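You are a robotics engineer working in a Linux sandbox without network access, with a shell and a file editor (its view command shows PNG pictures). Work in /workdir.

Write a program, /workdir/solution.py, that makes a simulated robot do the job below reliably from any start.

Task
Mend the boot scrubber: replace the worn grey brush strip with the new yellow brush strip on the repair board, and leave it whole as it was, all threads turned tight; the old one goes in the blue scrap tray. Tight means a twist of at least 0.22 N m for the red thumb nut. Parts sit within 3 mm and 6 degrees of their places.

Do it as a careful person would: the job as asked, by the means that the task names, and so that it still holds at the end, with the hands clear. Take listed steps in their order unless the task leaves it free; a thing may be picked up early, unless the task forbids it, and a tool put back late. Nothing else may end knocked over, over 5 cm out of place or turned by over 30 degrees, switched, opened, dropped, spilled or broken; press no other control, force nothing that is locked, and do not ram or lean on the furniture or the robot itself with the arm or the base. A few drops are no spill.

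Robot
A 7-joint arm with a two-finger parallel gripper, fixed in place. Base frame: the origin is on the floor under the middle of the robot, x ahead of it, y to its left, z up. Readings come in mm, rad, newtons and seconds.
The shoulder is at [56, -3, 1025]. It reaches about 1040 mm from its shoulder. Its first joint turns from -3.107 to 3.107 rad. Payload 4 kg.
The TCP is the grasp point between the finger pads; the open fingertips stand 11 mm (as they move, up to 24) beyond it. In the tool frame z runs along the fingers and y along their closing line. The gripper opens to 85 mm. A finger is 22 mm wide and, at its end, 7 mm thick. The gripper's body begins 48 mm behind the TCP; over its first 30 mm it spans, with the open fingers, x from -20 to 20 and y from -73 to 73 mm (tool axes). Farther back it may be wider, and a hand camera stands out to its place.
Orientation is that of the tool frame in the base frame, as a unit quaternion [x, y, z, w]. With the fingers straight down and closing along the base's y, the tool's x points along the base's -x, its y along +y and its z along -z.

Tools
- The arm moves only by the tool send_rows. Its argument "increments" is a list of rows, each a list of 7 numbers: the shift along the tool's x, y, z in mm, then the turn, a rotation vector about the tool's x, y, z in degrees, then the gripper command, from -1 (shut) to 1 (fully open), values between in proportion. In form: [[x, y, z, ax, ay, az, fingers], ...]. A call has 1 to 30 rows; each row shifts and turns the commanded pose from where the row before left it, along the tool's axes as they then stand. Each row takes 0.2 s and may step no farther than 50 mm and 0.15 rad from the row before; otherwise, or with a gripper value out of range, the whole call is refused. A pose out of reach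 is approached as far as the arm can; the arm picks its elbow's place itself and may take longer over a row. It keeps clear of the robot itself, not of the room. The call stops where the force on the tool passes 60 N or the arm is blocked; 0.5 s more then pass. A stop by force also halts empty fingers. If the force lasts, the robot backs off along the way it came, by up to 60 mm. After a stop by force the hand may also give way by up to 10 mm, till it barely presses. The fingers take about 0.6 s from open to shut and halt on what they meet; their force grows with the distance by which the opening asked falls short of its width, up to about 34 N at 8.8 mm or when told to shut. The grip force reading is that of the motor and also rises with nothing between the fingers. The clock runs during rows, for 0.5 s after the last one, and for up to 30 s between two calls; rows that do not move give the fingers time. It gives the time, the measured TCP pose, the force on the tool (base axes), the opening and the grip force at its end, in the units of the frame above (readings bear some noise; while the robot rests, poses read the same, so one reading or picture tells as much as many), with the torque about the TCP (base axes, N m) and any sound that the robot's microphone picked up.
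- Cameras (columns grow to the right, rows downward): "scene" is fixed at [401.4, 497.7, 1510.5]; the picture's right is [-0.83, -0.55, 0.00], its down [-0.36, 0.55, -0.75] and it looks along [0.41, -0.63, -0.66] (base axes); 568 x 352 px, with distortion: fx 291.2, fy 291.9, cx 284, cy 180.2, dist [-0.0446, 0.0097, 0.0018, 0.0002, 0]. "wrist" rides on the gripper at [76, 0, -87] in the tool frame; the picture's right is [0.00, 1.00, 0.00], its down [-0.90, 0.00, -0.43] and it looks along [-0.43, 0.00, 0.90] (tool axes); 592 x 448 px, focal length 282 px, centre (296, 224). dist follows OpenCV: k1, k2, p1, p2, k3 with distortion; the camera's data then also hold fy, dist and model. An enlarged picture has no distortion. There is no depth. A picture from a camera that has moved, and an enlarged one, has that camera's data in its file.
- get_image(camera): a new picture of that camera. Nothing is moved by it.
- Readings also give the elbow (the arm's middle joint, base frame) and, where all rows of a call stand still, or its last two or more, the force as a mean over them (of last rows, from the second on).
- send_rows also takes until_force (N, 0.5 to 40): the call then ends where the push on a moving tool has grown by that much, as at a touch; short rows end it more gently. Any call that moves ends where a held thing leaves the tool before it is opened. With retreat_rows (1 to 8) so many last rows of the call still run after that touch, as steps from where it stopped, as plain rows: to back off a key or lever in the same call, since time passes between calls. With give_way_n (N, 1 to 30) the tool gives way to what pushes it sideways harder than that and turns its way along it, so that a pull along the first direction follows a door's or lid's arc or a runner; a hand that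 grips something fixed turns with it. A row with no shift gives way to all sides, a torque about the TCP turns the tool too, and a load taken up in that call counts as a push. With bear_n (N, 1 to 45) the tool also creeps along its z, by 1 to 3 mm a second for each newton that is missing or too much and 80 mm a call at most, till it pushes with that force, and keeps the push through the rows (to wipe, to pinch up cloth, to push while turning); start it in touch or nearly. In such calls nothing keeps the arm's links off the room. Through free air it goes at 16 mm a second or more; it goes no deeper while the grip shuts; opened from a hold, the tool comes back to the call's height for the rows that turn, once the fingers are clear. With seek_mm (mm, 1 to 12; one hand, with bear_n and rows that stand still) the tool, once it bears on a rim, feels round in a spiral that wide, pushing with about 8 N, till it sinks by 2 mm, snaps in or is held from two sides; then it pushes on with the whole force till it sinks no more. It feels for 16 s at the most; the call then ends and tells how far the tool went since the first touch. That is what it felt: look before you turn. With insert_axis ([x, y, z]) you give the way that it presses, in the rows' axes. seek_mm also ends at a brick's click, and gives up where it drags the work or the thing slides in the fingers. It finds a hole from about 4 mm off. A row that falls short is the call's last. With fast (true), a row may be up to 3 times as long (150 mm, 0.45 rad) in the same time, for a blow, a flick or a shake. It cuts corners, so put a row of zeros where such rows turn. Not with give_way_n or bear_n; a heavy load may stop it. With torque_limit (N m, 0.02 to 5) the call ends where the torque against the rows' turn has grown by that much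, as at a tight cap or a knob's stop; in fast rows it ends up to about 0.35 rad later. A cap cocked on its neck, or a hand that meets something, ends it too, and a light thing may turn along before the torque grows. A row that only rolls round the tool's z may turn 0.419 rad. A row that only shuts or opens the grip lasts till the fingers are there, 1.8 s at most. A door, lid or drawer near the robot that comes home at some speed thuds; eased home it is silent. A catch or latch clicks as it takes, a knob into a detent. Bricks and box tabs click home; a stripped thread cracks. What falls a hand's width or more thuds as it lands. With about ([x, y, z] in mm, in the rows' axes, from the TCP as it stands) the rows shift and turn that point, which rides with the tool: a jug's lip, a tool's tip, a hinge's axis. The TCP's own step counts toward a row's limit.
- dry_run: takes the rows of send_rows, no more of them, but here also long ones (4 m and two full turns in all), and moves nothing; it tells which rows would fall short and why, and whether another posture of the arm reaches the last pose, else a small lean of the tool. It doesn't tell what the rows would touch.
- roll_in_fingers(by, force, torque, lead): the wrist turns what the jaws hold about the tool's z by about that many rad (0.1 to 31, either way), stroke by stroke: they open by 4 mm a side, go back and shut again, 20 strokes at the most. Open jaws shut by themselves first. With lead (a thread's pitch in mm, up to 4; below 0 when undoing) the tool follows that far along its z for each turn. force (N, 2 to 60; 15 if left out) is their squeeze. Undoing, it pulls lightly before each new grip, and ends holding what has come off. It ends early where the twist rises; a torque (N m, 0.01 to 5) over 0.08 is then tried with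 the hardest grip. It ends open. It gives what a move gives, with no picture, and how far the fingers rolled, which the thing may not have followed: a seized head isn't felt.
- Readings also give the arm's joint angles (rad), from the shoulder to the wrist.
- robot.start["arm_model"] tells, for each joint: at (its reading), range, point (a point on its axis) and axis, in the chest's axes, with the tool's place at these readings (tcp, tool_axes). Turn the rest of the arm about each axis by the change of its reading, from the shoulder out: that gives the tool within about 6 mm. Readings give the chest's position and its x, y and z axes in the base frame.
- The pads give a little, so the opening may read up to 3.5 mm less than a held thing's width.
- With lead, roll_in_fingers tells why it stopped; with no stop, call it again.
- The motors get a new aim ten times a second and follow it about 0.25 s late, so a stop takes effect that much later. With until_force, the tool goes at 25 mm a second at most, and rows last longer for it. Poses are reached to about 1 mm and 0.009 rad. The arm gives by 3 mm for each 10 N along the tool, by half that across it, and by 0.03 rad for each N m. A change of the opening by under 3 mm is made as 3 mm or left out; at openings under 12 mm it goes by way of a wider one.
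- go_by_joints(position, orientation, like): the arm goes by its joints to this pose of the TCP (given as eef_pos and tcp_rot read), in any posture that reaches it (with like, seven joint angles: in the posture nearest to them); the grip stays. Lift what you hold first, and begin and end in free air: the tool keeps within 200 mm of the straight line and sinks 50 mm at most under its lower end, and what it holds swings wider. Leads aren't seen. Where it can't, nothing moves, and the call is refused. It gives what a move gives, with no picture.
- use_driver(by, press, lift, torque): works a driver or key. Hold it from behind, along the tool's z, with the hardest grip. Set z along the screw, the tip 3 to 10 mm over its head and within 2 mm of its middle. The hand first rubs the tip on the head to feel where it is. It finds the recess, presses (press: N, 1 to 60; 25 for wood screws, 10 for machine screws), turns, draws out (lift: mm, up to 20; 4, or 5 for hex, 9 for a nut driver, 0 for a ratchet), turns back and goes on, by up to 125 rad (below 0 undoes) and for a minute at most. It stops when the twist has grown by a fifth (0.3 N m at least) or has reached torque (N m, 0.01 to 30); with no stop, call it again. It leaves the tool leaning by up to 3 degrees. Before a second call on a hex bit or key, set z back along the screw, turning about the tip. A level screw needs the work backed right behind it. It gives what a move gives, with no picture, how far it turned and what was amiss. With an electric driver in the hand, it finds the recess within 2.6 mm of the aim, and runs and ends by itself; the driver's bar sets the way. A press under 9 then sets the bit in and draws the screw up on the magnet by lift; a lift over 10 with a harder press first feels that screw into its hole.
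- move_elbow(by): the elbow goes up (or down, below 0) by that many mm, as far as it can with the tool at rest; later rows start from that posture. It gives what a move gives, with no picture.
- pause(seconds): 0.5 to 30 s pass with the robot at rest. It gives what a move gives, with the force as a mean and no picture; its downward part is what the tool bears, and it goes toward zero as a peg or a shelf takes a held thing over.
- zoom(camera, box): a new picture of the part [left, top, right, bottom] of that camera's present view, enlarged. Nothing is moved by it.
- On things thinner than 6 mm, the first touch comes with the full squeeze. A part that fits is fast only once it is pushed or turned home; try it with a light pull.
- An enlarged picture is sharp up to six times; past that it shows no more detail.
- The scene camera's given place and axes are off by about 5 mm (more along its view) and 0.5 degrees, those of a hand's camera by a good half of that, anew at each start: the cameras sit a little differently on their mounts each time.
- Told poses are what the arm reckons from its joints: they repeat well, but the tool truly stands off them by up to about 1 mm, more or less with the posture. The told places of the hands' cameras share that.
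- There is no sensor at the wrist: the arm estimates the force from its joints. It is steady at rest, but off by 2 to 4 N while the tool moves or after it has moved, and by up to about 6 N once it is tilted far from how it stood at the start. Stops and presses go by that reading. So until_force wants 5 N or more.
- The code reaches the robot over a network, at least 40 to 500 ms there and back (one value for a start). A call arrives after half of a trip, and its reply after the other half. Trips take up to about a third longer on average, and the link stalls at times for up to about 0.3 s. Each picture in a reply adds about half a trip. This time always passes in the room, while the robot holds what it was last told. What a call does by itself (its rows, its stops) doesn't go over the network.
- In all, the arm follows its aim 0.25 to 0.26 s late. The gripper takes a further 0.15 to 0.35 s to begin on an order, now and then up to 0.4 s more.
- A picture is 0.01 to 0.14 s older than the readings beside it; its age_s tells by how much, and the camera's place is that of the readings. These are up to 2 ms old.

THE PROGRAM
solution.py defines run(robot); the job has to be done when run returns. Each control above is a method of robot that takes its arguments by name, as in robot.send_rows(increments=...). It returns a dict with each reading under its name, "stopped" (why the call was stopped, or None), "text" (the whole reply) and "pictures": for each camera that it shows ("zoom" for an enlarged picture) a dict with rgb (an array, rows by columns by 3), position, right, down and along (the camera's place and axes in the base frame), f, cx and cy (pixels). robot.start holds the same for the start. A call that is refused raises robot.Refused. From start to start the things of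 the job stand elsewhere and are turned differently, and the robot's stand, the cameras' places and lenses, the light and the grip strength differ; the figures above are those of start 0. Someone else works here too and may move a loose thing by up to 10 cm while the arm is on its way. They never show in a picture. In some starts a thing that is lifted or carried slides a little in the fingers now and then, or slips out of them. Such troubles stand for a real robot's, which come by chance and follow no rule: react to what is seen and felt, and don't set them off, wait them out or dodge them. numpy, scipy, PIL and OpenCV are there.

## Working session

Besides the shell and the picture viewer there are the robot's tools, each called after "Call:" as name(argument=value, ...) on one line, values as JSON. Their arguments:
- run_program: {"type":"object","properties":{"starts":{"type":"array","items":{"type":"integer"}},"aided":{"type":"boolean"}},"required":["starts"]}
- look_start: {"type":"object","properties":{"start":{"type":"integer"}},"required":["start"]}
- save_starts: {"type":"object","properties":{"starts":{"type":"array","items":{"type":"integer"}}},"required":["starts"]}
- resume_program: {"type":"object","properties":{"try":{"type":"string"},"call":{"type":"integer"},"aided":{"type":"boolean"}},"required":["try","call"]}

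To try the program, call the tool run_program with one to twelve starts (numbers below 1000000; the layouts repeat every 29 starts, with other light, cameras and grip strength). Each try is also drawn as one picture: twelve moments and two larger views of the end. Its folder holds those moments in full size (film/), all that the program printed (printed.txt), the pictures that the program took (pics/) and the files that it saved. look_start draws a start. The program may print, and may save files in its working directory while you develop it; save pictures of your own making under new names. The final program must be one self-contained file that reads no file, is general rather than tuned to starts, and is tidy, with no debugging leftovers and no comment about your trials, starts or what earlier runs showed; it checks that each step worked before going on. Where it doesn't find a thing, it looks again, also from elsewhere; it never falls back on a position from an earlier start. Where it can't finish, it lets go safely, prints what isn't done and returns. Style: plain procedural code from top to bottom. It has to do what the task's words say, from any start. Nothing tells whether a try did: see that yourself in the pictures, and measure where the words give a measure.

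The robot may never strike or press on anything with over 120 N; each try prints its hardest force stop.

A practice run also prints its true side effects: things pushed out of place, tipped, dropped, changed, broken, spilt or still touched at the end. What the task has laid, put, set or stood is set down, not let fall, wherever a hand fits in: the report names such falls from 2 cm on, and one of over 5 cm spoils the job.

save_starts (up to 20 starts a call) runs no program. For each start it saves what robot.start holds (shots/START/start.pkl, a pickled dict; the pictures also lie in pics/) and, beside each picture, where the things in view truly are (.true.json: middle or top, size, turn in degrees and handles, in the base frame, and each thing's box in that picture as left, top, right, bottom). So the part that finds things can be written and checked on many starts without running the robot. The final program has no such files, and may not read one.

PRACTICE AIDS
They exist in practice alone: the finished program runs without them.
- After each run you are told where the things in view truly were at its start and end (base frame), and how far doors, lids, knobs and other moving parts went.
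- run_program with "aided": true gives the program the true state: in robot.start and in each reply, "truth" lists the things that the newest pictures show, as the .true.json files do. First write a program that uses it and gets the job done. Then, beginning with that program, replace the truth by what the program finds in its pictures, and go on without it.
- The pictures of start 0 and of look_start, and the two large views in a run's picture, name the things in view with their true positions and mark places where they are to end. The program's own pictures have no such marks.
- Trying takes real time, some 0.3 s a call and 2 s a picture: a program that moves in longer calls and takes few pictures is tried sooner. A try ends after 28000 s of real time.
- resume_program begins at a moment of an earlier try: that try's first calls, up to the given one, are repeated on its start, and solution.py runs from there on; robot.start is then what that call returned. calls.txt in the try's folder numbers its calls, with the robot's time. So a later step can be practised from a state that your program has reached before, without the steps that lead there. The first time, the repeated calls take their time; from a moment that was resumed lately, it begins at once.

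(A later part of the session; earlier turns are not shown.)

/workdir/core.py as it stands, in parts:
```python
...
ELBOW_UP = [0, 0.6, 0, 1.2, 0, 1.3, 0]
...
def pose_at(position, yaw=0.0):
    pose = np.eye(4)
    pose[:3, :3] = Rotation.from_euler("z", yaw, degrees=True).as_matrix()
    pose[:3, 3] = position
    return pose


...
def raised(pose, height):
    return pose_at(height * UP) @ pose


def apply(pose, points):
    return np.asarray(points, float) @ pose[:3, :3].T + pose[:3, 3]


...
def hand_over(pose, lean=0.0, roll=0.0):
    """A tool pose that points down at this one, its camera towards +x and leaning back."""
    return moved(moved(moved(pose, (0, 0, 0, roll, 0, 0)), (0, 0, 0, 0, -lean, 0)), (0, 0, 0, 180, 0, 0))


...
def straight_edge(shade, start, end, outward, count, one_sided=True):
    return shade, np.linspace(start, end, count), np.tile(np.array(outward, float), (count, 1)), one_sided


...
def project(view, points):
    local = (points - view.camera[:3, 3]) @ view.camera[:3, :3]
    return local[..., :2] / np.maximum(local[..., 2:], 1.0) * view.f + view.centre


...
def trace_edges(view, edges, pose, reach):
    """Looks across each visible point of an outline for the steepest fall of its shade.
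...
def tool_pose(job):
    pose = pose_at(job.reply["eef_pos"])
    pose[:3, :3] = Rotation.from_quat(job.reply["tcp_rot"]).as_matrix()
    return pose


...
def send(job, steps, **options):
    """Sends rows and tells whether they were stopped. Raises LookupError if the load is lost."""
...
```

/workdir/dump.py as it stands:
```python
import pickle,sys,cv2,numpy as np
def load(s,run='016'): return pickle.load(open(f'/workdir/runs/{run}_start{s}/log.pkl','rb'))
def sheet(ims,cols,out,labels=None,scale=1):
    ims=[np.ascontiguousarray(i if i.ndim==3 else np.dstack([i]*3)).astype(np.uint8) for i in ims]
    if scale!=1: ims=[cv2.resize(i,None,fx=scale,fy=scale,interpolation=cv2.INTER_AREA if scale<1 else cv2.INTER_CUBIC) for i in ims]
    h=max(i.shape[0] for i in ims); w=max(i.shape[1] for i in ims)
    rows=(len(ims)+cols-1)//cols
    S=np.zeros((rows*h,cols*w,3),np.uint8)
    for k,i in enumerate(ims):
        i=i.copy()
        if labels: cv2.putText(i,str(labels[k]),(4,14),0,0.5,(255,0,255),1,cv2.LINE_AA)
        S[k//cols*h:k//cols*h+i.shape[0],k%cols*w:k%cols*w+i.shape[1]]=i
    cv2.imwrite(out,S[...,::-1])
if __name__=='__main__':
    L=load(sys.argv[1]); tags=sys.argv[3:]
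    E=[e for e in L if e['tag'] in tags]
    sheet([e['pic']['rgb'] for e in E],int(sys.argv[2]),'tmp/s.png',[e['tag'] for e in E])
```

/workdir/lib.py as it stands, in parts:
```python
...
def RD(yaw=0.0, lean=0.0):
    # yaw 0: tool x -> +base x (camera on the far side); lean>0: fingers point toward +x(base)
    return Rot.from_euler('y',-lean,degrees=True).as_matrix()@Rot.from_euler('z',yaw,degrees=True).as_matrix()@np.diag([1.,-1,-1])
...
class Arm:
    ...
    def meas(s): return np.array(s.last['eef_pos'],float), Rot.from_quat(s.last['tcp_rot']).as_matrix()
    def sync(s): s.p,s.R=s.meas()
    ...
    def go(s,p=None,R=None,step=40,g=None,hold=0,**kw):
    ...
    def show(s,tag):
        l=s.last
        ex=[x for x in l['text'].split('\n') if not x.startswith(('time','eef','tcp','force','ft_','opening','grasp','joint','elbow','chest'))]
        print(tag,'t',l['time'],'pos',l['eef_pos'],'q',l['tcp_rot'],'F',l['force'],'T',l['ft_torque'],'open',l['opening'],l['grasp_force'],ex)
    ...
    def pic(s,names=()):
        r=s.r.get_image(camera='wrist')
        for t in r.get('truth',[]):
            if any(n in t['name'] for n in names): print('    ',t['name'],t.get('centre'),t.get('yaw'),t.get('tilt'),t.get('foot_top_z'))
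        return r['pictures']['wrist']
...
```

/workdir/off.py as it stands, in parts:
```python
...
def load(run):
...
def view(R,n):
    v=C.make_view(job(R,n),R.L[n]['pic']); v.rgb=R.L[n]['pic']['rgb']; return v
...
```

Call:
resume_program(try="017_start0", call=306, aided=true)

```text
start 0: the program ran to its end; ended at 552 s after 37 calls; force stops 0; side effects: bs side0 is still touched; picture: runs/019_start0/film.png
truly, at the start (base frame, mm): yellow brush strip middle [569.0, -190.0, 786.0], turned -90.0 degrees; yellow brush strip middle [625.0, -15.0, 778.0], turned 0.0 degrees; yellow brush strip middle [677.0, -190.0, 786.0], turned -90.0 degrees; yellow brush strip middle [731.0, -190.0, 786.0], turned -90.0 degrees; black side brush middle [650.0, -105.0, 821.0], turned -90.0 degrees; black side brush middle [650.0, -275.0, 821.0], turned 90.0 degrees; red thumb nut middle [650.0, -95.0, 865.0], turned -90.0 degrees; red thumb nut middle [650.0, -285.0, 865.0], turned -90.0 degrees; worn grey brush strip middle [623.0, -190.0, 785.0], turned -90.0 degrees; scrap tray top [625.0, 88.0, 763.0], turned -90.0 degrees
truly, at the end (base frame, mm): yellow brush strip middle [569.0, -190.0, 786.0], turned -90.0 degrees; yellow brush strip middle [624.0, -190.0, 786.0], turned -90.0 degrees; yellow brush strip middle [678.0, -190.0, 786.0], turned -90.0 degrees; yellow brush strip middle [731.0, -190.0, 786.0], turned -90.0 degrees; black side brush middle [649.0, -106.0, 916.0], turned -90.0 degrees; black side brush middle [607.0, -371.0, 795.0], turned 90.0 degrees; red thumb nut middle [491.0, -143.0, 767.0], turned 141.0 degrees; red thumb nut middle [490.0, -238.0, 767.0], turned 56.0 degrees; worn grey brush strip middle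 [626.0, 88.0, 781.0], turned 0.0 degrees; scrap tray top [625.0, 88.0, 763.0], turned -90.0 degrees; boot scrubber frame middle [650.0, -190.0, 813.0], turned -90.0 degrees; repair board middle [625.0, -190.0, 754.0], turned -90.0 degrees; blue scrap tray middle [625.0, 88.0, 774.0], turned -90.0 degrees; boot scrubber leaflet middle [988.0, -164.0, 883.0], turned -79.0 degrees; black polish lid middle [760.0, 210.0, 764.0], turned -80.0 degrees; black polish tin middle [760.0, 210.0, 758.0], turned -80.0 degrees
650.9, -93.8, 931.8] [ -0.1 -15.1   0. ] F [-1.4, -1.7, -1.7] stopped in row 6: the force on the tool changed by as much as was asked; the commanded pose now lies on the row's line, as far along as the tool got
go [650.  -93.6 928.8] [651.0, -93.8, 931.8] [ -0.1 -15.1   0. ] F [-2.4, -1.6, 3.3] 
go [650.  -93.6 925.8] [651.0, -93.7, 931.8] [ -0.1 -15.1  -0.1] F [-3.8, -1.6, 7.6] 
go [650.  -93.6 922.8] [651.0, -93.7, 931.8] [  0.  -15.3  -0.1] F [-3.4, -1.1, 11.3] 
go [650.  -93.6 919.8] [651.8, -93.8, 931.5] [  0.  -15.5  -0.2] F [-3.7, -2.0, 15.2] 
go [650.  -93.6 960. ] [651.0, -93.7, 960.0] [ -0.1 -15.1   0.1] F [-2.0, -0.4, -4.7] 
--- 1.4 0
go [651.4 -95.  960. ] [652.5, -95.2, 960.2] [ -0.1 -14.9   0. ] F [-2.2, 0.0, -4.3] 
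go [651.4 -95.  950. ] [652.5, -95.3, 950.4] [ -0.1 -14.9   0. ] F [-1.4, -0.3, -2.2] 
go [651.4 -95.  893. ] [651.2, -95.4, 894.2] [ -0.1 -14.9   0.1] F [-4.3, 0.5, -1.3] 
go [651.4 -95.  960. ] [653.1, -95.4, 959.7] [ -0.1 -15.1   0.1] F [0.0, -1.5, -4.6] 
--- -1 -1
go [649. -96. 960.] [650.3, -96.4, 959.7] [ -0.1 -14.9   0.1] F [0.9, -1.1, -3.9] 
go [649. -96. 950.] [650.1, -96.8, 949.3] [ -0.1 -14.9   0. ] F [0.9, -1.8, -3.0] 
go [649. -96. 893.] [650.6, -96.7, 946.7] [ -0.1 -14.9   0.1] F [1.4, -2.7, -2.7] stopped in row 3: the force on the tool changed by as much as was asked; the commanded pose now lies on the row's line, as far along as the tool got
go [649. -96. 960.] [650.0, -96.2, 960.3] [ -0.1 -15.1   0. ] F [0.6, -3.3, -4.2] 
--- 0 -1.4
go [650.  -96.4 960. ] [651.4, -96.2, 959.9] [ -0.1 -14.9   0.1] F [0.3, -2.7, -3.6] 
go [650.  -96.4 950. ] [650.8, -96.4, 949.9] [ -0.1 -14.9   0. ] F [0.3, -1.9, -4.0] 
go [650.  -96.4 893. ] [651.5, -96.4, 946.5] [ -0.1 -14.9   0.1] F [0.0, -1.3, -3.7] stopped in row 3: the force on the tool changed by as much as was asked; the commanded pose now lies on the row's line, as far along as the tool got
go [650.  -96.4 960. ] [650.9, -96.7, 960.1] [ -0.1 -14.9   0. ] F [-0.1, -1.3, -4.0] 
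--- -1.4 0
go [648.6 -95.  960. ] [649.8, -94.7, 959.5] [ -0.1 -14.9   0.1] F [-0.6, -1.5, -3.4] 
go [648.6 -95.  950. ] [649.2, -94.8, 949.7] [ -0.1 -14.9   0. ] F [-0.5, -1.6, -3.0] 
go [648.6 -95.  893. ] [649.5, -94.7, 946.9] [ -0.1 -14.9   0.1] F [-1.0, -1.4, -1.9] stopped in row 3: the force on the tool changed by as much as was asked; the commanded pose now lies on the row's line, as far along as the tool got
go [648.6 -95.  960. ] [649.5, -95.1, 960.0] [ -0.1 -15.1   0. ] F [-0.3, -2.0, -4.8]
```

```bash
cd /workdir && cut -c1-130 runs/019_start0/printed.txt | head -30; grep -n "1\.7\|seek" aided.py | head
```

```text
go [650. -95. 960.] [650.1, -95.1, 960.7] [ -0.1 -15.2   0. ] F [0.2, -3.0, -5.8] 
--- 0 0
go [650. -95. 960.] [650.2, -95.3, 960.2] [ -0.1 -15.1   0. ] F [0.3, -3.0, -5.8] 
go [650. -95. 950.] [650.7, -95.3, 949.7] [ -0.1 -15.1   0.1] F [-0.5, -2.0, -2.1] 
go [650. -95. 893.] [651.2, -95.4, 931.4] [ -0.1 -15.1   0. ] F [0.8, -1.5, -3.6] stopped in row 7: the force on the tool changed 
go [650.  -95.  928.4] [651.2, -95.2, 929.3] [ -0.1 -15.1   0. ] F [0.8, -1.3, -3.5] 
go [650.  -95.  925.4] [650.5, -95.6, 925.1] [ -0.1 -15.1   0. ] F [1.5, -0.6, -3.2] 
go [650.  -95.  922.4] [650.7, -95.3, 922.7] [ -0.1 -15.1   0. ] F [1.9, -1.4, -3.0] 
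go [650.  -95.  919.4] [650.8, -95.2, 920.0] [ -0.1 -15.1   0. ] F [1.6, -1.0, -4.3] 
go [650. -95. 960.] [650.8, -95.1, 961.1] [ -0.1 -15.2   0. ] F [1.9, -1.6, -5.8] 
--- 0.8 1.0
go [650.8 -94.  960. ] [651.7, -94.5, 960.7] [ -0.1 -15.1   0. ] F [1.7, -1.3, -5.2] 
go [650.8 -94.  950. ] [651.6, -94.2, 950.4] [ -0.1 -15.1   0. ] F [1.2, -1.7, -2.3] 
go [650.8 -94.  893. ] [651.1, -94.3, 893.5] [ -0.1 -14.8  -0.1] F [-3.2, -2.3, -2.0] 
go [650.8 -94.  960. ] [651.8, -94.1, 960.4] [ -0.1 -15.1   0. ] F [-1.8, -0.7, -5.2] 
--- 0 1.4
go [650.  -93.6 960. ] [650.3, -94.0, 960.2] [ -0.1 -15.1   0. ] F [-1.7, -1.3, -5.5] 
go [650.  -93.6 950. ] [650.9, -94.1, 950.5] [ -0.1 -15.1   0. ] F [-1.0, -1.4, -3.8] 
go [650.  -93.6 893. ] [650.9, -93.8, 931.8] [ -0.1 -15.1   0. ] F [-1.4, -1.7, -1.7] stopped in row 6: the force on the tool chan
go [650.  -93.6 928.8] [651.0, -93.8, 931.8] [ -0.1 -15.1   0. ] F [-2.4, -1.6, 3.3] 
go [650.  -93.6 925.8] [651.0, -93.7, 931.8] [ -0.1 -15.1  -0.1] F [-3.8, -1.6, 7.6] 
go [650.  -93.6 922.8] [651.0, -93.7, 931.8] [  0.  -15.3  -0.1] F [-3.4, -1.1, 11.3] 
go [650.  -93.6 919.8] [651.8, -93.8, 931.5] [  0.  -15.5  -0.2] F [-3.7, -2.0, 15.2] 
go [650.  -93.6 960. ] [651.0, -93.7, 960.0] [ -0.1 -15.1   0.1] F [-2.0, -0.4, -4.7] 
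--- 1.4 0
go [651.4 -95.  960. ] [652.5, -95.2, 960.2] [ -0.1 -14.9   0. ] F [-2.2, 0.0, -4.3] 
go [651.4 -95.  950. ] [652.5, -95.3, 950.4] [ -0.1 -14.9   0. ] F [-1.4, -0.3, -2.2] 
go [651.4 -95.  893. ] [651.2, -95.4, 894.2] [ -0.1 -14.9   0.1] F [-4.3, 0.5, -1.3] 
go [651.4 -95.  960. ] [653.1, -95.4, 959.7] [ -0.1 -15.1   0.1] F [0.0, -1.5, -4.6] 
--- -1 -1
```

```bash
cd /workdir && cat > tmp/exp1.py <<'EOF'
def run(robot):
    a=Arm(robot)
    def short(s,tag):
        l=s.last; e=Rot.from_matrix(s.meas()[1]@np.diag([1,-1,-1])).as_euler('ZYX',degrees=True)
        ex=[x[:260] for x in l['text'].split('\n') if not x.startswith(('time','eef','tcp','force','ft_','opening','grasp','joint','elbow','chest','mean','stopped in'))]
        print(tag[:4],l['time'],l['eef_pos'],np.round(e,1),'F',l['force'],ex)
    Arm.show=short
    a.go([650,-95,960],R=RD(0,15),step=5)
    for dx,dy in ((0,1.4),(-1.5,0),(0,-2.2),(3.5,1.5),(-1.5,2.2)):
        print('---',dx,dy)
        a.go([650+dx,-95+dy,960],R=RD(0,15),step=5)
        a.go([650+dx,-95+dy,893],step=5,until_force=8)
        for k in range(3):
            if a.last['eef_pos'][2]<900: break
            ax=a.meas()[1].T@[0,0,-1]
            a.last=robot.send_rows(increments=[[0,0,0,0,0,0,-1]]*2,bear_n=7,seek_mm=4,insert_axis=ax.tolist()); a.sync(); a.show('seek')
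        a.pic(['side brush','frame'])
        a.go([*a.p[:2],960],step=5)
EOF
cat lib.py tmp/exp1.py > solution.py
```

```text
(no output)
```

Call:
resume_program(try="017_start0", call=306, aided=true)

```text
start 0: the program ran to its end; ended at 591 s after 26 calls; force stops 0; side effects: bs side0 is still touched; picture: runs/020_start0/film.png
truly, at the start (base frame, mm): yellow brush strip middle [569.0, -190.0, 786.0], turned -90.0 degrees; yellow brush strip middle [625.0, -15.0, 778.0], turned 0.0 degrees; yellow brush strip middle [677.0, -190.0, 786.0], turned -90.0 degrees; yellow brush strip middle [731.0, -190.0, 786.0], turned -90.0 degrees; black side brush middle [650.0, -105.0, 821.0], turned -90.0 degrees; black side brush middle [650.0, -275.0, 821.0], turned 90.0 degrees; red thumb nut middle [650.0, -95.0, 865.0], turned -90.0 degrees; red thumb nut middle [650.0, -285.0, 865.0], turned -90.0 degrees; worn grey brush strip middle [623.0, -190.0, 785.0], turned -90.0 degrees; scrap tray top [625.0, 88.0, 763.0], turned -90.0 degrees
truly, at the end (base frame, mm): yellow brush strip middle [569.0, -190.0, 786.0], turned -90.0 degrees; yellow brush strip middle [624.0, -190.0, 786.0], turned -90.0 degrees; yellow brush strip middle [678.0, -190.0, 786.0], turned -90.0 degrees; yellow brush strip middle [731.0, -190.0, 786.0], turned -90.0 degrees; black side brush middle [651.0, -106.0, 915.0], turned -90.0 degrees; black side brush middle [607.0, -371.0, 795.0], turned 90.0 degrees; red thumb nut middle [491.0, -143.0, 767.0], turned 141.0 degrees; red thumb nut middle [490.0, -238.0, 767.0], turned 56.0 degrees; worn grey brush strip middle [626.0, 88.0, 781.0], turned 0.0 degrees; scrap tray top [625.0, 88.0, 763.0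], turned -90.0 degrees; boot scrubber frame middle [650.0, -190.0, 813.0], turned -90.0 degrees; repair board middle [625.0, -190.0, 754.0], turned -90.0 degrees; blue scrap tray middle [625.0, 88.0, 774.0], turned -90.0 degrees; boot scrubber leaflet middle [988.0, -164.0, 883.0], turned -79.0 degrees; black polish lid middle [760.0, 210.0, 764.0], turned -80.0 degrees; black polish tin middle [760.0, 210.0, 758.0], turned -80.0 degrees
 795.0] 90.0 0 [759.0, 831.0]
     boot scrubber frame [650.0, -190.0, 813.0] -90.0 0 [759.0, 866.0]
go [ 518.5 [649.8, -94.5, 960.6] [  0.3 -15.7  -0.2] F [-0.9, -0.8, -4.7] []
--- -1.5 0
go [ 519.2 [648.4, -93.9, 960.3] [  0.2 -15.1  -0. ] F [-0.9, -1.0, -4.6] []
go [ 520.9 [648.1, -94.4, 947.2] [  0.2 -14.9  -0. ] F [-1.9, -0.7, -2.7] []
seek 531.6 [650.5, -94.5, 866.9] [ -0.3 -15.5  -0.1] F [-0.7, -1.0, -2.0] ['the tool went since the first touch: [2.1, -0.1, -80.2]']
     black side brush [651.0, -105.0, 822.0] -90.0 0 [786.0, 859.0]
     black side brush [607.0, -371.0, 795.0] 90.0 0 [759.0, 831.0]
     boot scrubber frame [650.0, -190.0, 813.0] -90.0 0 [759.0, 866.0]
go [ 536.1 [649.9, -94.1, 959.6] [ -0.3 -15.5  -0.1] F [1.1, 0.2, -5.6] []
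--- 0 -2.2
go [ 536.9 [648.6, -96.4, 959.7] [  0.3 -15.1  -0.3] F [1.9, 0.1, -6.0] []
go [ 538.5 [649.1, -96.3, 947.1] [  0.3 -15.1  -0.3] F [0.7, -1.9, -1.9] []
seek 551.0 [650.5, -94.8, 866.9] [  0.3 -15.6  -0.2] F [-0.1, -0.7, -2.6] ['the tool went since the first touch: [1.1, 1.5, -80.3]']
     black side brush [651.0, -106.0, 822.0] -90.0 0 [785.0, 859.0]
     black side brush [607.0, -371.0, 795.0] 90.0 0 [759.0, 831.0]
     boot scrubber frame [650.0, -190.0, 813.0] -90.0 0 [759.0, 866.0]
go [ 555.5 [649.8, -94.8, 959.9] [  0.3 -15.7  -0.2] F [-2.7, -2.2, -4.7] []
--- 3.5 1.5
go [ 556.3 [652.5, -93.1, 959.4] [  0.3 -14.9  -0.1] F [-3.2, -2.5, -3.1] []
go [ 557.7 [653.4, -93.5, 947.1] [  0.3 -14.8  -0.1] F [-0.4, -2.2, -0.6] []
seek 568.9 [650.4, -95.1, 866.8] [ -0.3 -16.    0.3] F [-0.9, -0.1, -4.0] ['the tool went since the first touch: [-3.0, -1.7, -80.1]']
     black side brush [651.0, -105.0, 822.0] -90.0 0 [786.0, 858.0]
     black side brush [607.0, -371.0, 795.0] 90.0 0 [759.0, 831.0]
     boot scrubber frame [650.0, -190.0, 813.0] -90.0 0 [759.0, 866.0]
go [ 573.5 [651.5, -95.4, 960.4] [ -0.4 -16.    0.2] F [-0.4, -0.7, -4.5] []
--- -1.5 2.2
go [ 574.3 [649.6, -93.1, 959.9] [  0.3 -15.2  -0.3] F [0.4, -1.6, -4.4] []
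go [ 575.9 [649.7, -92.4, 947.1] [  0.3 -15.1  -0.3] F [0.1, -0.3, -2.5] []
seek 586.6 [650.4, -94.9, 866.6] [  0.2 -15.6  -0. ] F [0.3, 0.6, -2.7] ['the tool went since the first touch: [1.0, -2.4, -80.4]']
     black side brush [651.0, -105.0, 822.0] -90.0 0 [785.0, 859.0]
     black side brush [607.0, -371.0, 795.0] 90.0 0 [759.0, 831.0]
     boot scrubber frame [650.0, -190.0, 813.0] -90.0 0 [759.0, 866.0]
go [ 591.1 [650.7, -95.3, 959.5] [  0.2 -15.7  -0. ] F [-0.5, -2.9, -5.6] []
```

```bash
cd /workdir && cut -c1-400 runs/020_start0/printed.txt | grep -v "607.0" | head -30
```

```text
go [ 502.6 [650.5, -95.1, 960.6] [ -0.1 -15.2   0. ] F [0.4, -2.8, -5.5] []
--- 0 1.4
go [ 503.4 [650.2, -94.2, 960.3] [ -0.1 -15.1   0. ] F [0.5, -3.2, -5.4] []
go [ 505.6 [650.8, -94.1, 932.1] [ -0.1 -15.1   0.1] F [-0.4, -1.5, -3.4] []
seek 514.0 [650.1, -95.2, 865.7] [  0.3 -15.7  -0.2] F [-0.1, -1.6, -3.3] ['the tool went since the first touch: [-0.7, -1.0, -66.3]']
     black side brush [651.0, -106.0, 821.0] -90.0 0 [785.0, 857.0]
     boot scrubber frame [650.0, -190.0, 813.0] -90.0 0 [759.0, 866.0]
go [ 518.5 [649.8, -94.5, 960.6] [  0.3 -15.7  -0.2] F [-0.9, -0.8, -4.7] []
--- -1.5 0
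go [ 519.2 [648.4, -93.9, 960.3] [  0.2 -15.1  -0. ] F [-0.9, -1.0, -4.6] []
go [ 520.9 [648.1, -94.4, 947.2] [  0.2 -14.9  -0. ] F [-1.9, -0.7, -2.7] []
seek 531.6 [650.5, -94.5, 866.9] [ -0.3 -15.5  -0.1] F [-0.7, -1.0, -2.0] ['the tool went since the first touch: [2.1, -0.1, -80.2]']
     black side brush [651.0, -105.0, 822.0] -90.0 0 [786.0, 859.0]
     boot scrubber frame [650.0, -190.0, 813.0] -90.0 0 [759.0, 866.0]
go [ 536.1 [649.9, -94.1, 959.6] [ -0.3 -15.5  -0.1] F [1.1, 0.2, -5.6] []
--- 0 -2.2
go [ 536.9 [648.6, -96.4, 959.7] [  0.3 -15.1  -0.3] F [1.9, 0.1, -6.0] []
go [ 538.5 [649.1, -96.3, 947.1] [  0.3 -15.1  -0.3] F [0.7, -1.9, -1.9] []
seek 551.0 [650.5, -94.8, 866.9] [  0.3 -15.6  -0.2] F [-0.1, -0.7, -2.6] ['the tool went since the first touch: [1.1, 1.5, -80.3]']
     black side brush [651.0, -106.0, 822.0] -90.0 0 [785.0, 859.0]
     boot scrubber frame [650.0, -190.0, 813.0] -90.0 0 [759.0, 866.0]
go [ 555.5 [649.8, -94.8, 959.9] [  0.3 -15.7  -0.2] F [-2.7, -2.2, -4.7] []
--- 3.5 1.5
go [ 556.3 [652.5, -93.1, 959.4] [  0.3 -14.9  -0.1] F [-3.2, -2.5, -3.1] []
go [ 557.7 [653.4, -93.5, 947.1] [  0.3 -14.8  -0.1] F [-0.4, -2.2, -0.6] []
seek 568.9 [650.4, -95.1, 866.8] [ -0.3 -16.    0.3] F [-0.9, -0.1, -4.0] ['the tool went since the first touch: [-3.0, -1.7, -80.1]']
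     black side brush [651.0, -105.0, 822.0] -90.0 0 [786.0, 858.0]
     boot scrubber frame [650.0, -190.0, 813.0] -90.0 0 [759.0, 866.0]
go [ 573.5 [651.5, -95.4, 960.4] [ -0.4 -16.    0.2] F [-0.4, -0.7, -4.5] []
--- -1.5 2.2
```

```bash
cd /workdir && cat > tmp/exp2.py <<'EOF'

def run(robot):
    job = SimpleNamespace(robot=robot, reply=robot.start, fingers=1.0, held=None)
    job.shoulder = np.array(robot.start["chest position"]) + [60, 0, 0]
    tool = hand_over(pose_at((600,-80,1100)), lean=20)
    job.reply = robot.go_by_joints(position=tool[:3, 3].tolist(), like=ELBOW_UP, orientation=Rotation.from_matrix(tool[:3, :3]).as_quat().tolist())
    rng=np.random.default_rng(int(abs(robot.start['eef_pos'][0])*10))
    def miss(goal):
        t=tool_pose(job); return [*np.round(t[:3,3]-goal[:3,3],2).tolist(), *np.round(Rotation.from_matrix(t[:3,:3]@goal[:3,:3].T).as_rotvec(degrees=True),2).tolist()]
    import json; out=[]
    for k in range(10):
        for name,gp,gr in (('A',1,1),('B',.5,.5),('C',1,0),('D',.5,0),('E',.3,.3)):
            yaw,lean=[(0,15),(-90,15),(-130,0),(110,0)][k%4]
            goal=hand_over(pose_at((rng.uniform(600,720),rng.uniform(-250,50),930),yaw),lean)
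            go(job,raised(goal,15)); go(job,goal,step=5.0)
            ms=[miss(goal)]
            for i in range(4):
                d=np.linalg.inv(tool_pose(job))@goal
                send(job,[[*gp*d[:3,3],*gr*Rotation.from_matrix(d[:3,:3]).as_rotvec(degrees=True)],np.zeros(6)]); ms.append(miss(goal))
            d=tool_pose(job)[:3,:3].T@[0,0,-3]
            send(job,[[*d,0,0,0]]*2); ms.append(miss(raised(goal,-6)))
            out.append((name,ms))
    json.dump(out,open('out.json','w'))
EOF
cat core.py tmp/exp2.py > solution.py
```

```text
(no output)
```

Call:
run_program(starts=[0,3,7], aided=true)

```text
start 0: the program ran to its end; ended at 427 s after 353 calls; force stops 0; side effects: none; picture: runs/021_start0/film.png
truly, at the start (base frame, mm): yellow brush strip middle [569.0, -190.0, 786.0], turned -90.0 degrees; yellow brush strip middle [625.0, -15.0, 778.0], turned 0.0 degrees; yellow brush strip middle [677.0, -190.0, 786.0], turned -90.0 degrees; yellow brush strip middle [731.0, -190.0, 786.0], turned -90.0 degrees; black side brush middle [650.0, -105.0, 821.0], turned -90.0 degrees; black side brush middle [650.0, -275.0, 821.0], turned 90.0 degrees; red thumb nut middle [650.0, -95.0, 865.0], turned -90.0 degrees; red thumb nut middle [650.0, -285.0, 865.0], turned -90.0 degrees; worn grey brush strip middle [623.0, -190.0, 785.0], turned -90.0 degrees; scrap tray top [625.0, 88.0, 763.0], turned -90.0 degrees
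truly, at the end (base frame, mm): yellow brush strip middle [569.0, -190.0, 786.0], turned -90.0 degrees; yellow brush strip middle [625.0, -15.0, 778.0], turned 0.0 degrees; yellow brush strip middle [677.0, -190.0, 786.0], turned -90.0 degrees; yellow brush strip middle [731.0, -190.0, 786.0], turned -90.0 degrees; black side brush middle [650.0, -105.0, 821.0], turned -90.0 degrees; black side brush middle [650.0, -275.0, 821.0], turned 90.0 degrees; red thumb nut middle [650.0, -95.0, 865.0], turned -90.0 degrees; red thumb nut middle [650.0, -285.0, 865.0], turned -90.0 degrees; worn grey brush strip middle [623.0, -190.0, 785.0], turned -90.0 degrees; scrap tray top [625.0, 88.0, 763.0], turned -90.0 degrees; blue scrap tray middle [625.0, 88.0, 774.0], turned -90.0 degrees; boot scrubber frame middle [650.0, -190.0, 813.0], turned -90.0 degrees; repair board middle [625.0, -190.0, 754.0], turned -90.0 degrees; black polish lid middle [760.0, 210.0, 764.0], turned -80.0 degrees; black polish tin middle [760.0, 210.0, 758.0], turned -80.0 degrees; boot scrubber leaflet middle [941.0, -159.0, 883.0], turned -89.0 degrees

start 3: the program ran to its end; ended at 520 s after 353 calls; force stops 0; side effects: none; picture: runs/021_start3/film.png
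truly, at the start (base frame, mm): yellow brush strip middle [569.0, -40.0, 786.0], turned -90.0 degrees; yellow brush strip middle [604.0, 111.0, 778.0], turned -178.0 degrees; yellow brush strip middle [677.0, -40.0, 786.0], turned -90.0 degrees; yellow brush strip middle [731.0, -40.0, 786.0], turned -90.0 degrees; black side brush middle [650.0, 44.0, 821.0], turned -90.0 degrees; black side brush middle [650.0, -125.0, 821.0], turned 90.0 degrees; red thumb nut middle [650.0, 55.0, 865.0], turned -90.0 degrees; red thumb nut middle [650.0, -135.0, 865.0], turned -90.0 degrees; worn grey brush strip middle [623.0, -40.0, 785.0], turned -90.0 degrees; scrap tray top [625.0, 238.0, 763.0], turned -90.0 degrees; blue scrap tray middle [625.0, 238.0, 774.0], turned -90.0 degrees; yellow duster middle [548.0, 429.0, 767.0], its own corners [[456.0, 463.0, 751.0], [459.0, 380.0, 759.0], [640.0, 427.0, 751.0], [559.0, 534.0, 751.0]], 28% lying open
truly, at the end (base frame, mm): yellow brush strip middle [569.0, -40.0, 786.0], turned -90.0 degrees; yellow brush strip middle [604.0, 111.0, 778.0], turned -178.0 degrees; yellow brush strip middle [677.0, -40.0, 786.0], turned -90.0 degrees; yellow brush strip middle [731.0, -40.0, 786.0], turned -90.0 degrees; black side brush middle [650.0, 44.0, 821.0], turned -90.0 degrees; black side brush middle [650.0, -125.0, 821.0], turned 90.0 degrees; red thumb nut middle [650.0, 55.0, 865.0], turned -90.0 degrees; red thumb nut middle [650.0, -135.0, 865.0], turned -90.0 degrees; worn grey brush strip middle [623.0, -40.0, 785.0], turned -90.0 degrees; scrap tray top [625.0, 238.0, 763.0], turned -90.0 degrees; boot scrubber frame middle [650.0, -40.0, 813.0], turned -90.0 degrees; repair board middle [625.0, -40.0, 754.0],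 turned -90.0 degrees; boot scrubber leaflet middle [949.0, -67.0, 883.0], turned -85.0 degrees; black-bristled shoe brush middle [731.0, -481.0, 768.0], turned -108.0 degrees; beige rag middle [592.0, -519.0, 767.0], its own corners [[603.0, -525.0, 753.0], [675.0, -566.0, 753.0], [524.0, -622.0, 757.0], [520.0, -479.0, 753.0]], 38% lying open; left black boot middle [926.0, -497.0, 835.0], turned 1.0 degrees

start 7: the program ran to its end; ended at 427 s after 353 calls; force stops 0; side effects: none; picture: runs/021_start7/film.png
truly, at the start (base frame, mm): yellow brush strip middle [669.0, -90.0, 786.0], turned -90.0 degrees; yellow brush strip middle [637.0, 82.0, 778.0], turned -11.0 degrees; yellow brush strip middle [777.0, -90.0, 786.0], turned -90.0 degrees; yellow brush strip middle [831.0, -90.0, 786.0], turned -90.0 degrees; black side brush middle [750.0, -6.0, 821.0], turned -90.0 degrees; black side brush middle [750.0, -175.0, 821.0], turned 90.0 degrees; red thumb nut middle [750.0, 5.0, 865.0], turned -90.0 degrees; red thumb nut middle [750.0, -185.0, 865.0], turned -90.0 degrees; worn grey brush strip middle [723.0, -90.0, 785.0], turned -90.0 degrees; scrap tray top [725.0, 188.0, 763.0], turned -90.0 degrees
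truly, at the end (base frame, mm): yellow brush strip middle [669.0, -90.0, 786.0], turned -90.0 degrees; yellow brush strip middle [637.0, 82.0, 778.0], turned -11.0 degrees; yellow brush strip middle [777.0, -90.0, 786.0], turned -90.0 degrees; yellow brush strip middle [831.0, -90.0, 786.0], turned -90.0 degrees; black side brush middle [750.0, -6.0, 821.0], turned -90.0 degrees; black side brush middle [750.0, -175.0, 821.0], turned 90.0 degrees; red thumb nut middle [750.0, 5.0, 865.0], turned -90.0 degrees; red thumb nut middle [750.0, -185.0, 865.0], turned -90.0 degrees; worn grey brush strip middle [723.0, -90.0, 785.0], turned -90.0 degrees; scrap tray top [725.0, 188.0, 763.0], turned -90.0 degrees; boot scrubber frame middle [750.0, -90.0, 813.0], turned -90.0 degrees; repair board middle [725.0, -90.0, 754.0], turned -90.0 degrees; blue scrap tray middle [725.0, 188.0, 774.0], turned -90.0 degrees; boot scrubber leaflet middle [1062.0, -56.0, 883.0], turned -97.0 degrees
```

```bash
cd /workdir && python3 -c "
import json,glob,numpy as np
np.set_printoptions(precision=2,suppress=True,linewidth=200)
D=sum([json.load(open(f)) for f in glob.glob('runs/021_*/out.json')],[])
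for n in 'ABCDE':
    M=np.array([m for k,m in D if k==n]); lat=np.hypot(M[...,0],M[...,1])
    print(n,len(M),'lat rms',np.sqrt((lat**2).mean(0)),'best-of',np.percentile(lat[:,:5].min(1),[50,90]),'yaw rms',M[...,5].std(0),'tilt',np.sqrt((M[...,3:5]**2).sum(-1).mean(0)), 'descent drift',np.sqrt((np.linalg.norm(M[:,5,:2]-M[:,4,:2],axis=1)**2).mean()))
"
```

```text
A 30 lat rms [0.68 0.53 0.54 0.55 0.55 0.54] best-of [0.25 0.49] yaw rms [0.16 0.21 0.22 0.21 0.2  0.21] tilt [0.22 0.29 0.24 0.27 0.32 0.33] descent drift 0.5648008498577175
B 30 lat rms [0.56 0.48 0.52 0.46 0.48 0.49] best-of [0.28 0.51] yaw rms [0.19 0.19 0.19 0.14 0.2  0.2 ] tilt [0.24 0.24 0.25 0.24 0.25 0.26] descent drift 0.5157518783291051
C 30 lat rms [0.6  0.52 0.63 0.64 0.57 0.54] best-of [0.31 0.54] yaw rms [0.17 0.16 0.16 0.16 0.16 0.16] tilt [0.24 0.24 0.23 0.24 0.23 0.25] descent drift 0.5029910535983716
D 30 lat rms [0.61 0.55 0.46 0.48 0.42 0.49] best-of [0.25 0.41] yaw rms [0.14 0.14 0.14 0.14 0.14 0.14] tilt [0.2  0.2  0.2  0.18 0.2  0.21] descent drift 0.5458937625582472
E 30 lat rms [0.66 0.57 0.5  0.52 0.52 0.46] best-of [0.29 0.62] yaw rms [0.18 0.21 0.18 0.17 0.18 0.18] tilt [0.19 0.17 0.16 0.15 0.15 0.16] descent drift 0.5552777082985895
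```

```bash
cd /workdir && cat > tmp/walls.py <<'EOF'
import sys; sys.path.insert(0,'/workdir')
from off import *
np.set_printoptions(precision=2,suppress=True,linewidth=200)
for s in (0,3,7):
    R=load('017_start%d'%s); print(s,R.frame[:3,3])
    ns=[int(x) for x in re.findall(r'> measure_frame \n *#(\d+)',R.txt)]
    for n in ns[:8]:
        v=view(R,n); v.layers['-r']=-v.layers['r']
        held=R.L[n]['reply']['opening']<40
        out=[]
        for shade,y,o in (('g-r',115,1),('g-r',111,-1),('-r',115,1)):
            row=[]
            for side in (-1,1):
                e=[C.straight_edge(shade,(-104,side*y,42),(104,side*y,42),(0,side*o,0),40,o>0)]
                t=C.trace_edges(v,e,R.frame,2.5); t=t[t[:,7]>0]
                m=-np.sum((C.project(v,C.apply(R.frame,t[:,:3]))-t[:,3:5])*t[:,5:7],1)*side*o
                row.append(np.median(m) if len(m) else np.nan)
            out.append(row)
        out=np.array(out)
        print(n,held,np.round(v.camera[:3,3]-R.frame[:3,3]),'ridge',out[:2].mean(0),out[:2].mean().round(2),'| outer g-r',out[0],'| outer r',out[2],out[2].mean().round(2))
EOF
python3 tmp/walls.py
```

```text
0 [ 650.3 -189.9  760. ]
228 False [ -8.   1. 305.] ridge [1.03 0.17] 0.6 | outer g-r [1.11 0.15] | outer r [1.31 0.28] 0.79
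267 True [-27. -53. 258.] ridge [ 0.54 -1.42] -0.44 | outer g-r [ 0.76 -3.16] | outer r [ 0.84 -2.85] -1.01
302 True [ 53.  36. 305.] ridge [ 1.21 -2.13] -0.46 | outer g-r [1.34 0.31] | outer r [1.49 0.38] 0.93
312 True [ 53.  38. 305.] ridge [ 1.25 -2.11] -0.43 | outer g-r [1.36 0.28] | outer r [1.55 0.36] 0.96
315 True [ -5.   2. 310.] ridge [1.14 0.33] 0.73 | outer g-r [1.24 0.34] | outer r [1.4 0.3] 0.85
318 True [ 52.  37. 305.] ridge [ 1.42 -1.94] -0.26 | outer g-r [1.54 0.55] | outer r [1.67 0.62] 1.15
333 True [ 52.  36. 306.] ridge [ 1.21 -2.26] -0.53 | outer g-r [1.34 0.16] | outer r [1.49 0.2 ] 0.84
336 True [ -6.   3. 310.] ridge [0.95 0.28] 0.62 | outer g-r [0.98 0.32] | outer r [1.12 0.19] 0.66
3 [650.3 -39.8 759.9]
236 False [ -9.  -1. 309.] ridge [ 0.14 -0.69] -0.27 | outer g-r [ 0.05 -0.66] | outer r [ 0.52 -0.67] -0.07
239 False [ -9.  -2. 310.] ridge [ 0.17 -0.4 ] -0.11 | outer g-r [ 0.06 -0.41] | outer r [ 0.53 -4.02] -1.74
241 False [-30.  -1. 379.] ridge [ 2.72 -2.95] -0.11 | outer g-r [-0.35 -0.08] | outer r [ 0.76 -4.27] -1.76
244 False [ -9.  -2. 309.] ridge [ 0.12 -0.66] -0.27 | outer g-r [ 0.03 -0.64] | outer r [ 0.47 -0.61] -0.07
246 False [-29. 109. 380.] ridge [0.88 0.06] 0.47 | outer g-r [0.5  0.76] | outer r [1.98 0.52] 1.25
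249 False [ -9.  -2. 309.] ridge [ 0.09 -0.58] -0.24 | outer g-r [ 0.01 -0.55] | outer r [ 0.47 -4.3 ] -1.92
251 False [ -29. -111.  380.] ridge [-0.27 -0.84] -0.56 | outer g-r [-1.09 -0.34] | outer r [-0.4   1.92] 0.76
254 False [ -9.  -3. 309.] ridge [ 0.03 -0.76] -0.37 | outer g-r [-0.06 -0.71] | outer r [ 0.45 -0.77] -0.16
7 [750.3 -90.4 761. ]
232 False [ -9.   4. 307.] ridge [ 0.3 -0.6] -0.15 | outer g-r [ 0.31 -0.63] | outer r [ 0.66 -0.58] 0.04
235 False [ -9.   2. 307.] ridge [ 0.32 -0.67] -0.18 | outer g-r [ 0.37 -0.7 ] | outer r [ 0.61 -0.71] -0.05
238 False [-28.   2. 378.] ridge [ 2.92 -3.09] -0.09 | outer g-r [-0.16 -0.29] | outer r [ 0.58 -0.43] 0.07
240 False [-29.   4. 377.] ridge [ 0.32 -3.22] -1.45 | outer g-r [-0.17 -0.49] | outer r [ 0.5 -0.6] -0.05
293 True [-21. -53. 261.] ridge [ 0.57 -0.49] 0.04 | outer g-r [ 0.78 -0.34] | outer r [0.82 0.43] 0.62
329 True [ 50.  39. 308.] ridge [ 0.43 -0.34] 0.04 | outer g-r [ 0.5  -0.31] | outer r [ 0.85 -0.21] 0.32
356 True [ 51. -32. 310.] ridge [ 0.24 -1.2 ] -0.48 | outer g-r [ 0.21 -5.22] | outer r [ 0.61 -0.91] -0.15
```

```bash
cd /workdir && for s in 0 3 7; do echo == $s; awk '/^> handle/{print; n=0} /< measure </{ if (n<3) {getline t; print $0, t}; n++}' runs/017_start$s/trace.txt | tr -s ' ' | cut -c1-150 | head -28; done
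```

```text
== 0
 < measure <648.8 -285.4 879.4|0.0 -0.2 -0.0> truth [650.0, -285.0, 865.0] -90.0 0 [857.0, 874.0]
 < measure <651.4 -285.3 879.1|-0.0 -0.2 0.1> truth [650.0, -285.0, 865.0] -90.0 0 [857.0, 874.0]
 < measure <649.2 -284.8 879.3|-0.0 -0.1 0.0> truth [650.0, -285.0, 865.0] -90.0 0 [857.0, 874.0]
> handle right thumb nut put_aside
 < measure <650.3 -285.0 875.5|-0.0 -0.3 0.1> truth [650.0, -285.0, 865.0] -90.0 0 [857.0, 874.0]
 < measure <650.2 -284.8 875.1|-0.0 -0.3 0.0> truth [650.0, -285.0, 865.0] -90.0 0 [857.0, 874.0]
 < measure <650.0 -284.9 874.9|-0.0 -0.1 0.1> truth [650.0, -285.0, 865.0] -90.0 0 [857.0, 874.0]
> handle left thumb nut put_aside
 < measure <650.3 -94.5 875.1|-0.0 -0.3 0.1> truth [650.0, -95.0, 865.0] -90.0 0 [857.0, 874.0]
 < measure <650.2 -94.7 875.0|-0.0 -0.4 0.2> truth [650.0, -95.0, 865.0] -90.0 0 [857.0, 874.0]
 < measure <650.0 -94.8 874.8|-0.0 -0.2 0.1> truth [650.0, -95.0, 865.0] -90.0 0 [857.0, 874.0]
> handle right side brush put_aside
 < measure <650.2 -284.9 856.8|0.1 -0.2 -0.0> truth [650.0, -274.0, 821.0] 90.0 0 [785.0, 857.0]
 < measure <649.9 -284.6 856.9|0.1 -0.2 0.0> truth [650.0, -274.0, 821.0] 90.0 0 [785.0, 857.0]
 < measure <649.9 -284.9 856.7|0.1 -0.3 0.0> truth [650.0, -274.0, 821.0] 90.0 0 [785.0, 857.0]
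> handle left side brush put_aside
 < measure <650.0 -94.8 856.8|-179.9 0.2 0.0> truth [650.0, -105.0, 821.0] -90.0 0 [785.0, 857.0]
 < measure <649.9 -94.7 856.7|-180.0 0.3 -0.0> truth [650.0, -105.0, 821.0] -90.0 0 [785.0, 857.0]
 < measure <649.8 -94.7 856.7|-180.0 0.3 0.0> truth [650.0, -105.0, 821.0] -90.0 0 [785.0, 857.0]
> handle worn strip put_in_tray
 < measure <623.7 -189.4 784.8|90.1 0.4 -0.5> truth [623.0, -190.0, 785.0] -90.0 0 [767.0, 804.0]
 < measure <623.3 -189.0 785.3|90.1 0.2 0.1> truth [623.0, -190.0, 785.0] -90.0 0 [767.0, 804.0]
 < measure <623.3 -189.0 785.8|90.0 0.0 -0.0> truth [623.0, -190.0, 785.0] -90.0 0 [767.0, 804.0]
> handle new strip put_in_seat
 < measure <625.5 -14.5 776.8|0.1 -0.1 0.1> truth [625.0, -15.0, 778.0] 0.0 0 [759.0, 798.0]
 < measure <625.1 -14.7 777.0|0.1 -0.3 0.0> truth [625.0, -15.0, 778.0] 0.0 0 [759.0, 798.0]
 < measure <624.6 -14.8 778.3|-0.0 0.3 0.0> truth [625.0, -15.0, 778.0] 0.0 0 [759.0, 798.0]
> handle left side brush put_in_seat
== 3
 < measure <652.0 -134.0 874.8|-0.0 0.1 -0.4> truth [650.0, -135.0, 865.0] -90.0 0 [857.0, 874.0]
 < measure <649.7 -133.4 873.8|0.0 -0.0 -0.2> truth [650.0, -135.0, 865.0] -90.0 0 [857.0, 874.0]
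 < measure <651.6 -135.6 873.6|-0.0 -0.1 0.2> truth [650.0, -135.0, 865.0] -90.0 0 [857.0, 874.0]
> handle right thumb nut put_aside
 < measure <650.5 -134.8 875.6|0.0 -0.2 -0.0> truth [650.0, -135.0, 865.0] -90.0 0 [857.0, 874.0]
 < measure <650.7 -134.7 875.3|-0.0 -0.1 0.1> truth [650.0, -135.0, 865.0] -90.0 0 [857.0, 874.0]
 < measure <650.6 -134.7 875.0|-0.0 -0.0 0.1> truth [650.0, -135.0, 865.0] -90.0 0 [857.0, 874.0]
> handle left thumb nut put_aside
 < measure <650.0 55.1 875.0|0.0 0.1 0.0> truth [650.0, 55.0, 865.0] -90.0 0 [857.0, 874.0]
 < measure <650.0 55.1 875.1|0.0 0.0 0.0> truth [650.0, 55.0, 865.0] -90.0 0 [857.0, 874.0]
 < measure <650.0 55.1 874.9|-0.0 -0.0 0.1> truth [650.0, 55.0, 865.0] -90.0 0 [857.0, 874.0]
> handle right side brush put_aside
 < measure <649.9 -135.1 857.4|0.0 -0.1 0.0> truth [650.0, -125.0, 821.0] 90.0 0 [785.0, 857.0]
 < measure <649.6 -135.1 857.3|0.1 0.0 0.0> truth [650.0, -125.0, 821.0] 90.0 0 [785.0, 857.0]
 < measure <649.7 -135.3 857.1|0.1 -0.0 -0.0> truth [650.0, -125.0, 821.0] 90.0 0 [785.0, 857.0]
> handle left side brush put_aside
 < measure <649.3 55.0 857.3|-180.0 -0.0 0.1> truth [650.0, 44.0, 821.0] -90.0 0 [785.0, 857.0]
 < measure <649.5 54.7 857.1|-180.0 0.0 0.0> truth [650.0, 44.0, 821.0] -90.0 0 [785.0, 857.0]
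 < measure <649.7 54.9 857.0|-179.9 0.1 -0.0> truth [650.0, 44.0, 821.0] -90.0 0 [785.0, 857.0]
== 7
 < measure <750.2 -188.5 877.5|-0.0 0.0 -0.3> truth [750.0, -185.0, 865.0] -90.0 0 [857.0, 874.0]
 < measure <753.5 -185.9 876.7|0.0 -0.2 -0.2> truth [750.0, -185.0, 865.0] -90.0 0 [857.0, 874.0]
 < measure <747.1 -186.1 876.7|0.0 0.2 0.0> truth [750.0, -185.0, 865.0] -90.0 0 [857.0, 874.0]
> handle right thumb nut put_aside
 < measure <750.2 -185.4 876.4|0.0 -0.1 -0.0> truth [750.0, -185.0, 865.0] -90.0 0 [857.0, 874.0]
 < measure <750.1 -185.4 876.2|0.0 -0.1 -0.2> truth [750.0, -185.0, 865.0] -90.0 0 [857.0, 874.0]
 < measure <750.4 -185.4 875.9|0.0 -0.2 -0.1> truth [750.0, -185.0, 865.0] -90.0 0 [857.0, 874.0]
> handle left thumb nut put_aside
 < measure <750.0 4.6 876.1|0.0 -0.2 -0.2> truth [750.0, 5.0, 865.0] -90.0 0 [857.0, 874.0]
 < measure <750.5 4.8 876.0|0.0 -0.2 -0.1> truth [750.0, 5.0, 865.0] -90.0 0 [857.0, 874.0]
 < measure <750.1 4.6 875.8|-0.0 -0.1 0.0> truth [750.0, 5.0, 865.0] -90.0 0 [857.0, 874.0]
> handle right side brush put_aside
 < measure <749.7 -185.2 857.9|0.0 0.1 0.1> truth [750.0, -175.0, 821.0] 90.0 0 [785.0, 857.0]
 < measure <749.8 -185.0 857.9|-0.0 -0.1 0.0> truth [750.0, -175.0, 821.0] 90.0 0 [785.0, 857.0]
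 < measure <749.6 -185.2 857.9|-0.0 -0.1 0.0> truth [750.0, -175.0, 821.0] 90.0 0 [785.0, 857.0]
> handle left side brush put_aside
 < measure <742.7 4.3 869.9|179.3 9.6 8.5> truth [750.0, -5.0, 821.0] -90.0 0 [785.0, 857.0]
 < measure <750.0 4.5 857.7|180.0 0.1 -0.0> truth [750.0, -5.0, 821.0] -90.0 0 [785.0, 857.0]
 < measure <743.0 3.9 869.3|179.4 9.2 7.8> truth [750.0, -5.0, 821.0] -90.0 0 [785.0, 857.0]
> handle worn strip put_in_tray
 < measure <723.1 -89.7 785.8|90.0 0.1 0.1> truth [723.0, -90.0, 785.0] -90.0 0 [767.0, 804.0]
 < measure <723.2 -89.5 786.0|90.0 0.3 -0.0> truth [723.0, -90.0, 785.0] -90.0 0 [767.0, 804.0]
 < measure <723.5 -89.7 787.5|90.0 -0.7 0.0> truth [723.0, -90.0, 785.0] -90.0 0 [767.0, 804.0]
> handle new strip put_in_seat
 < measure <637.4 81.7 777.6|-11.0 0.5 0.0> truth [637.0, 82.0, 778.0] -11.0 0 [759.0, 798.0]
 < measure <636.8 81.7 778.0|-11.0 -0.2 0.0> truth [637.0, 82.0, 778.0] -11.0 0 [759.0, 798.0]
 < measure <636.7 81.8 778.1|-11.0 -0.1 -0.0> truth [637.0, 82.0, 778.0] -11.0 0 [759.0, 798.0]
> handle left side brush put_in_seat
```

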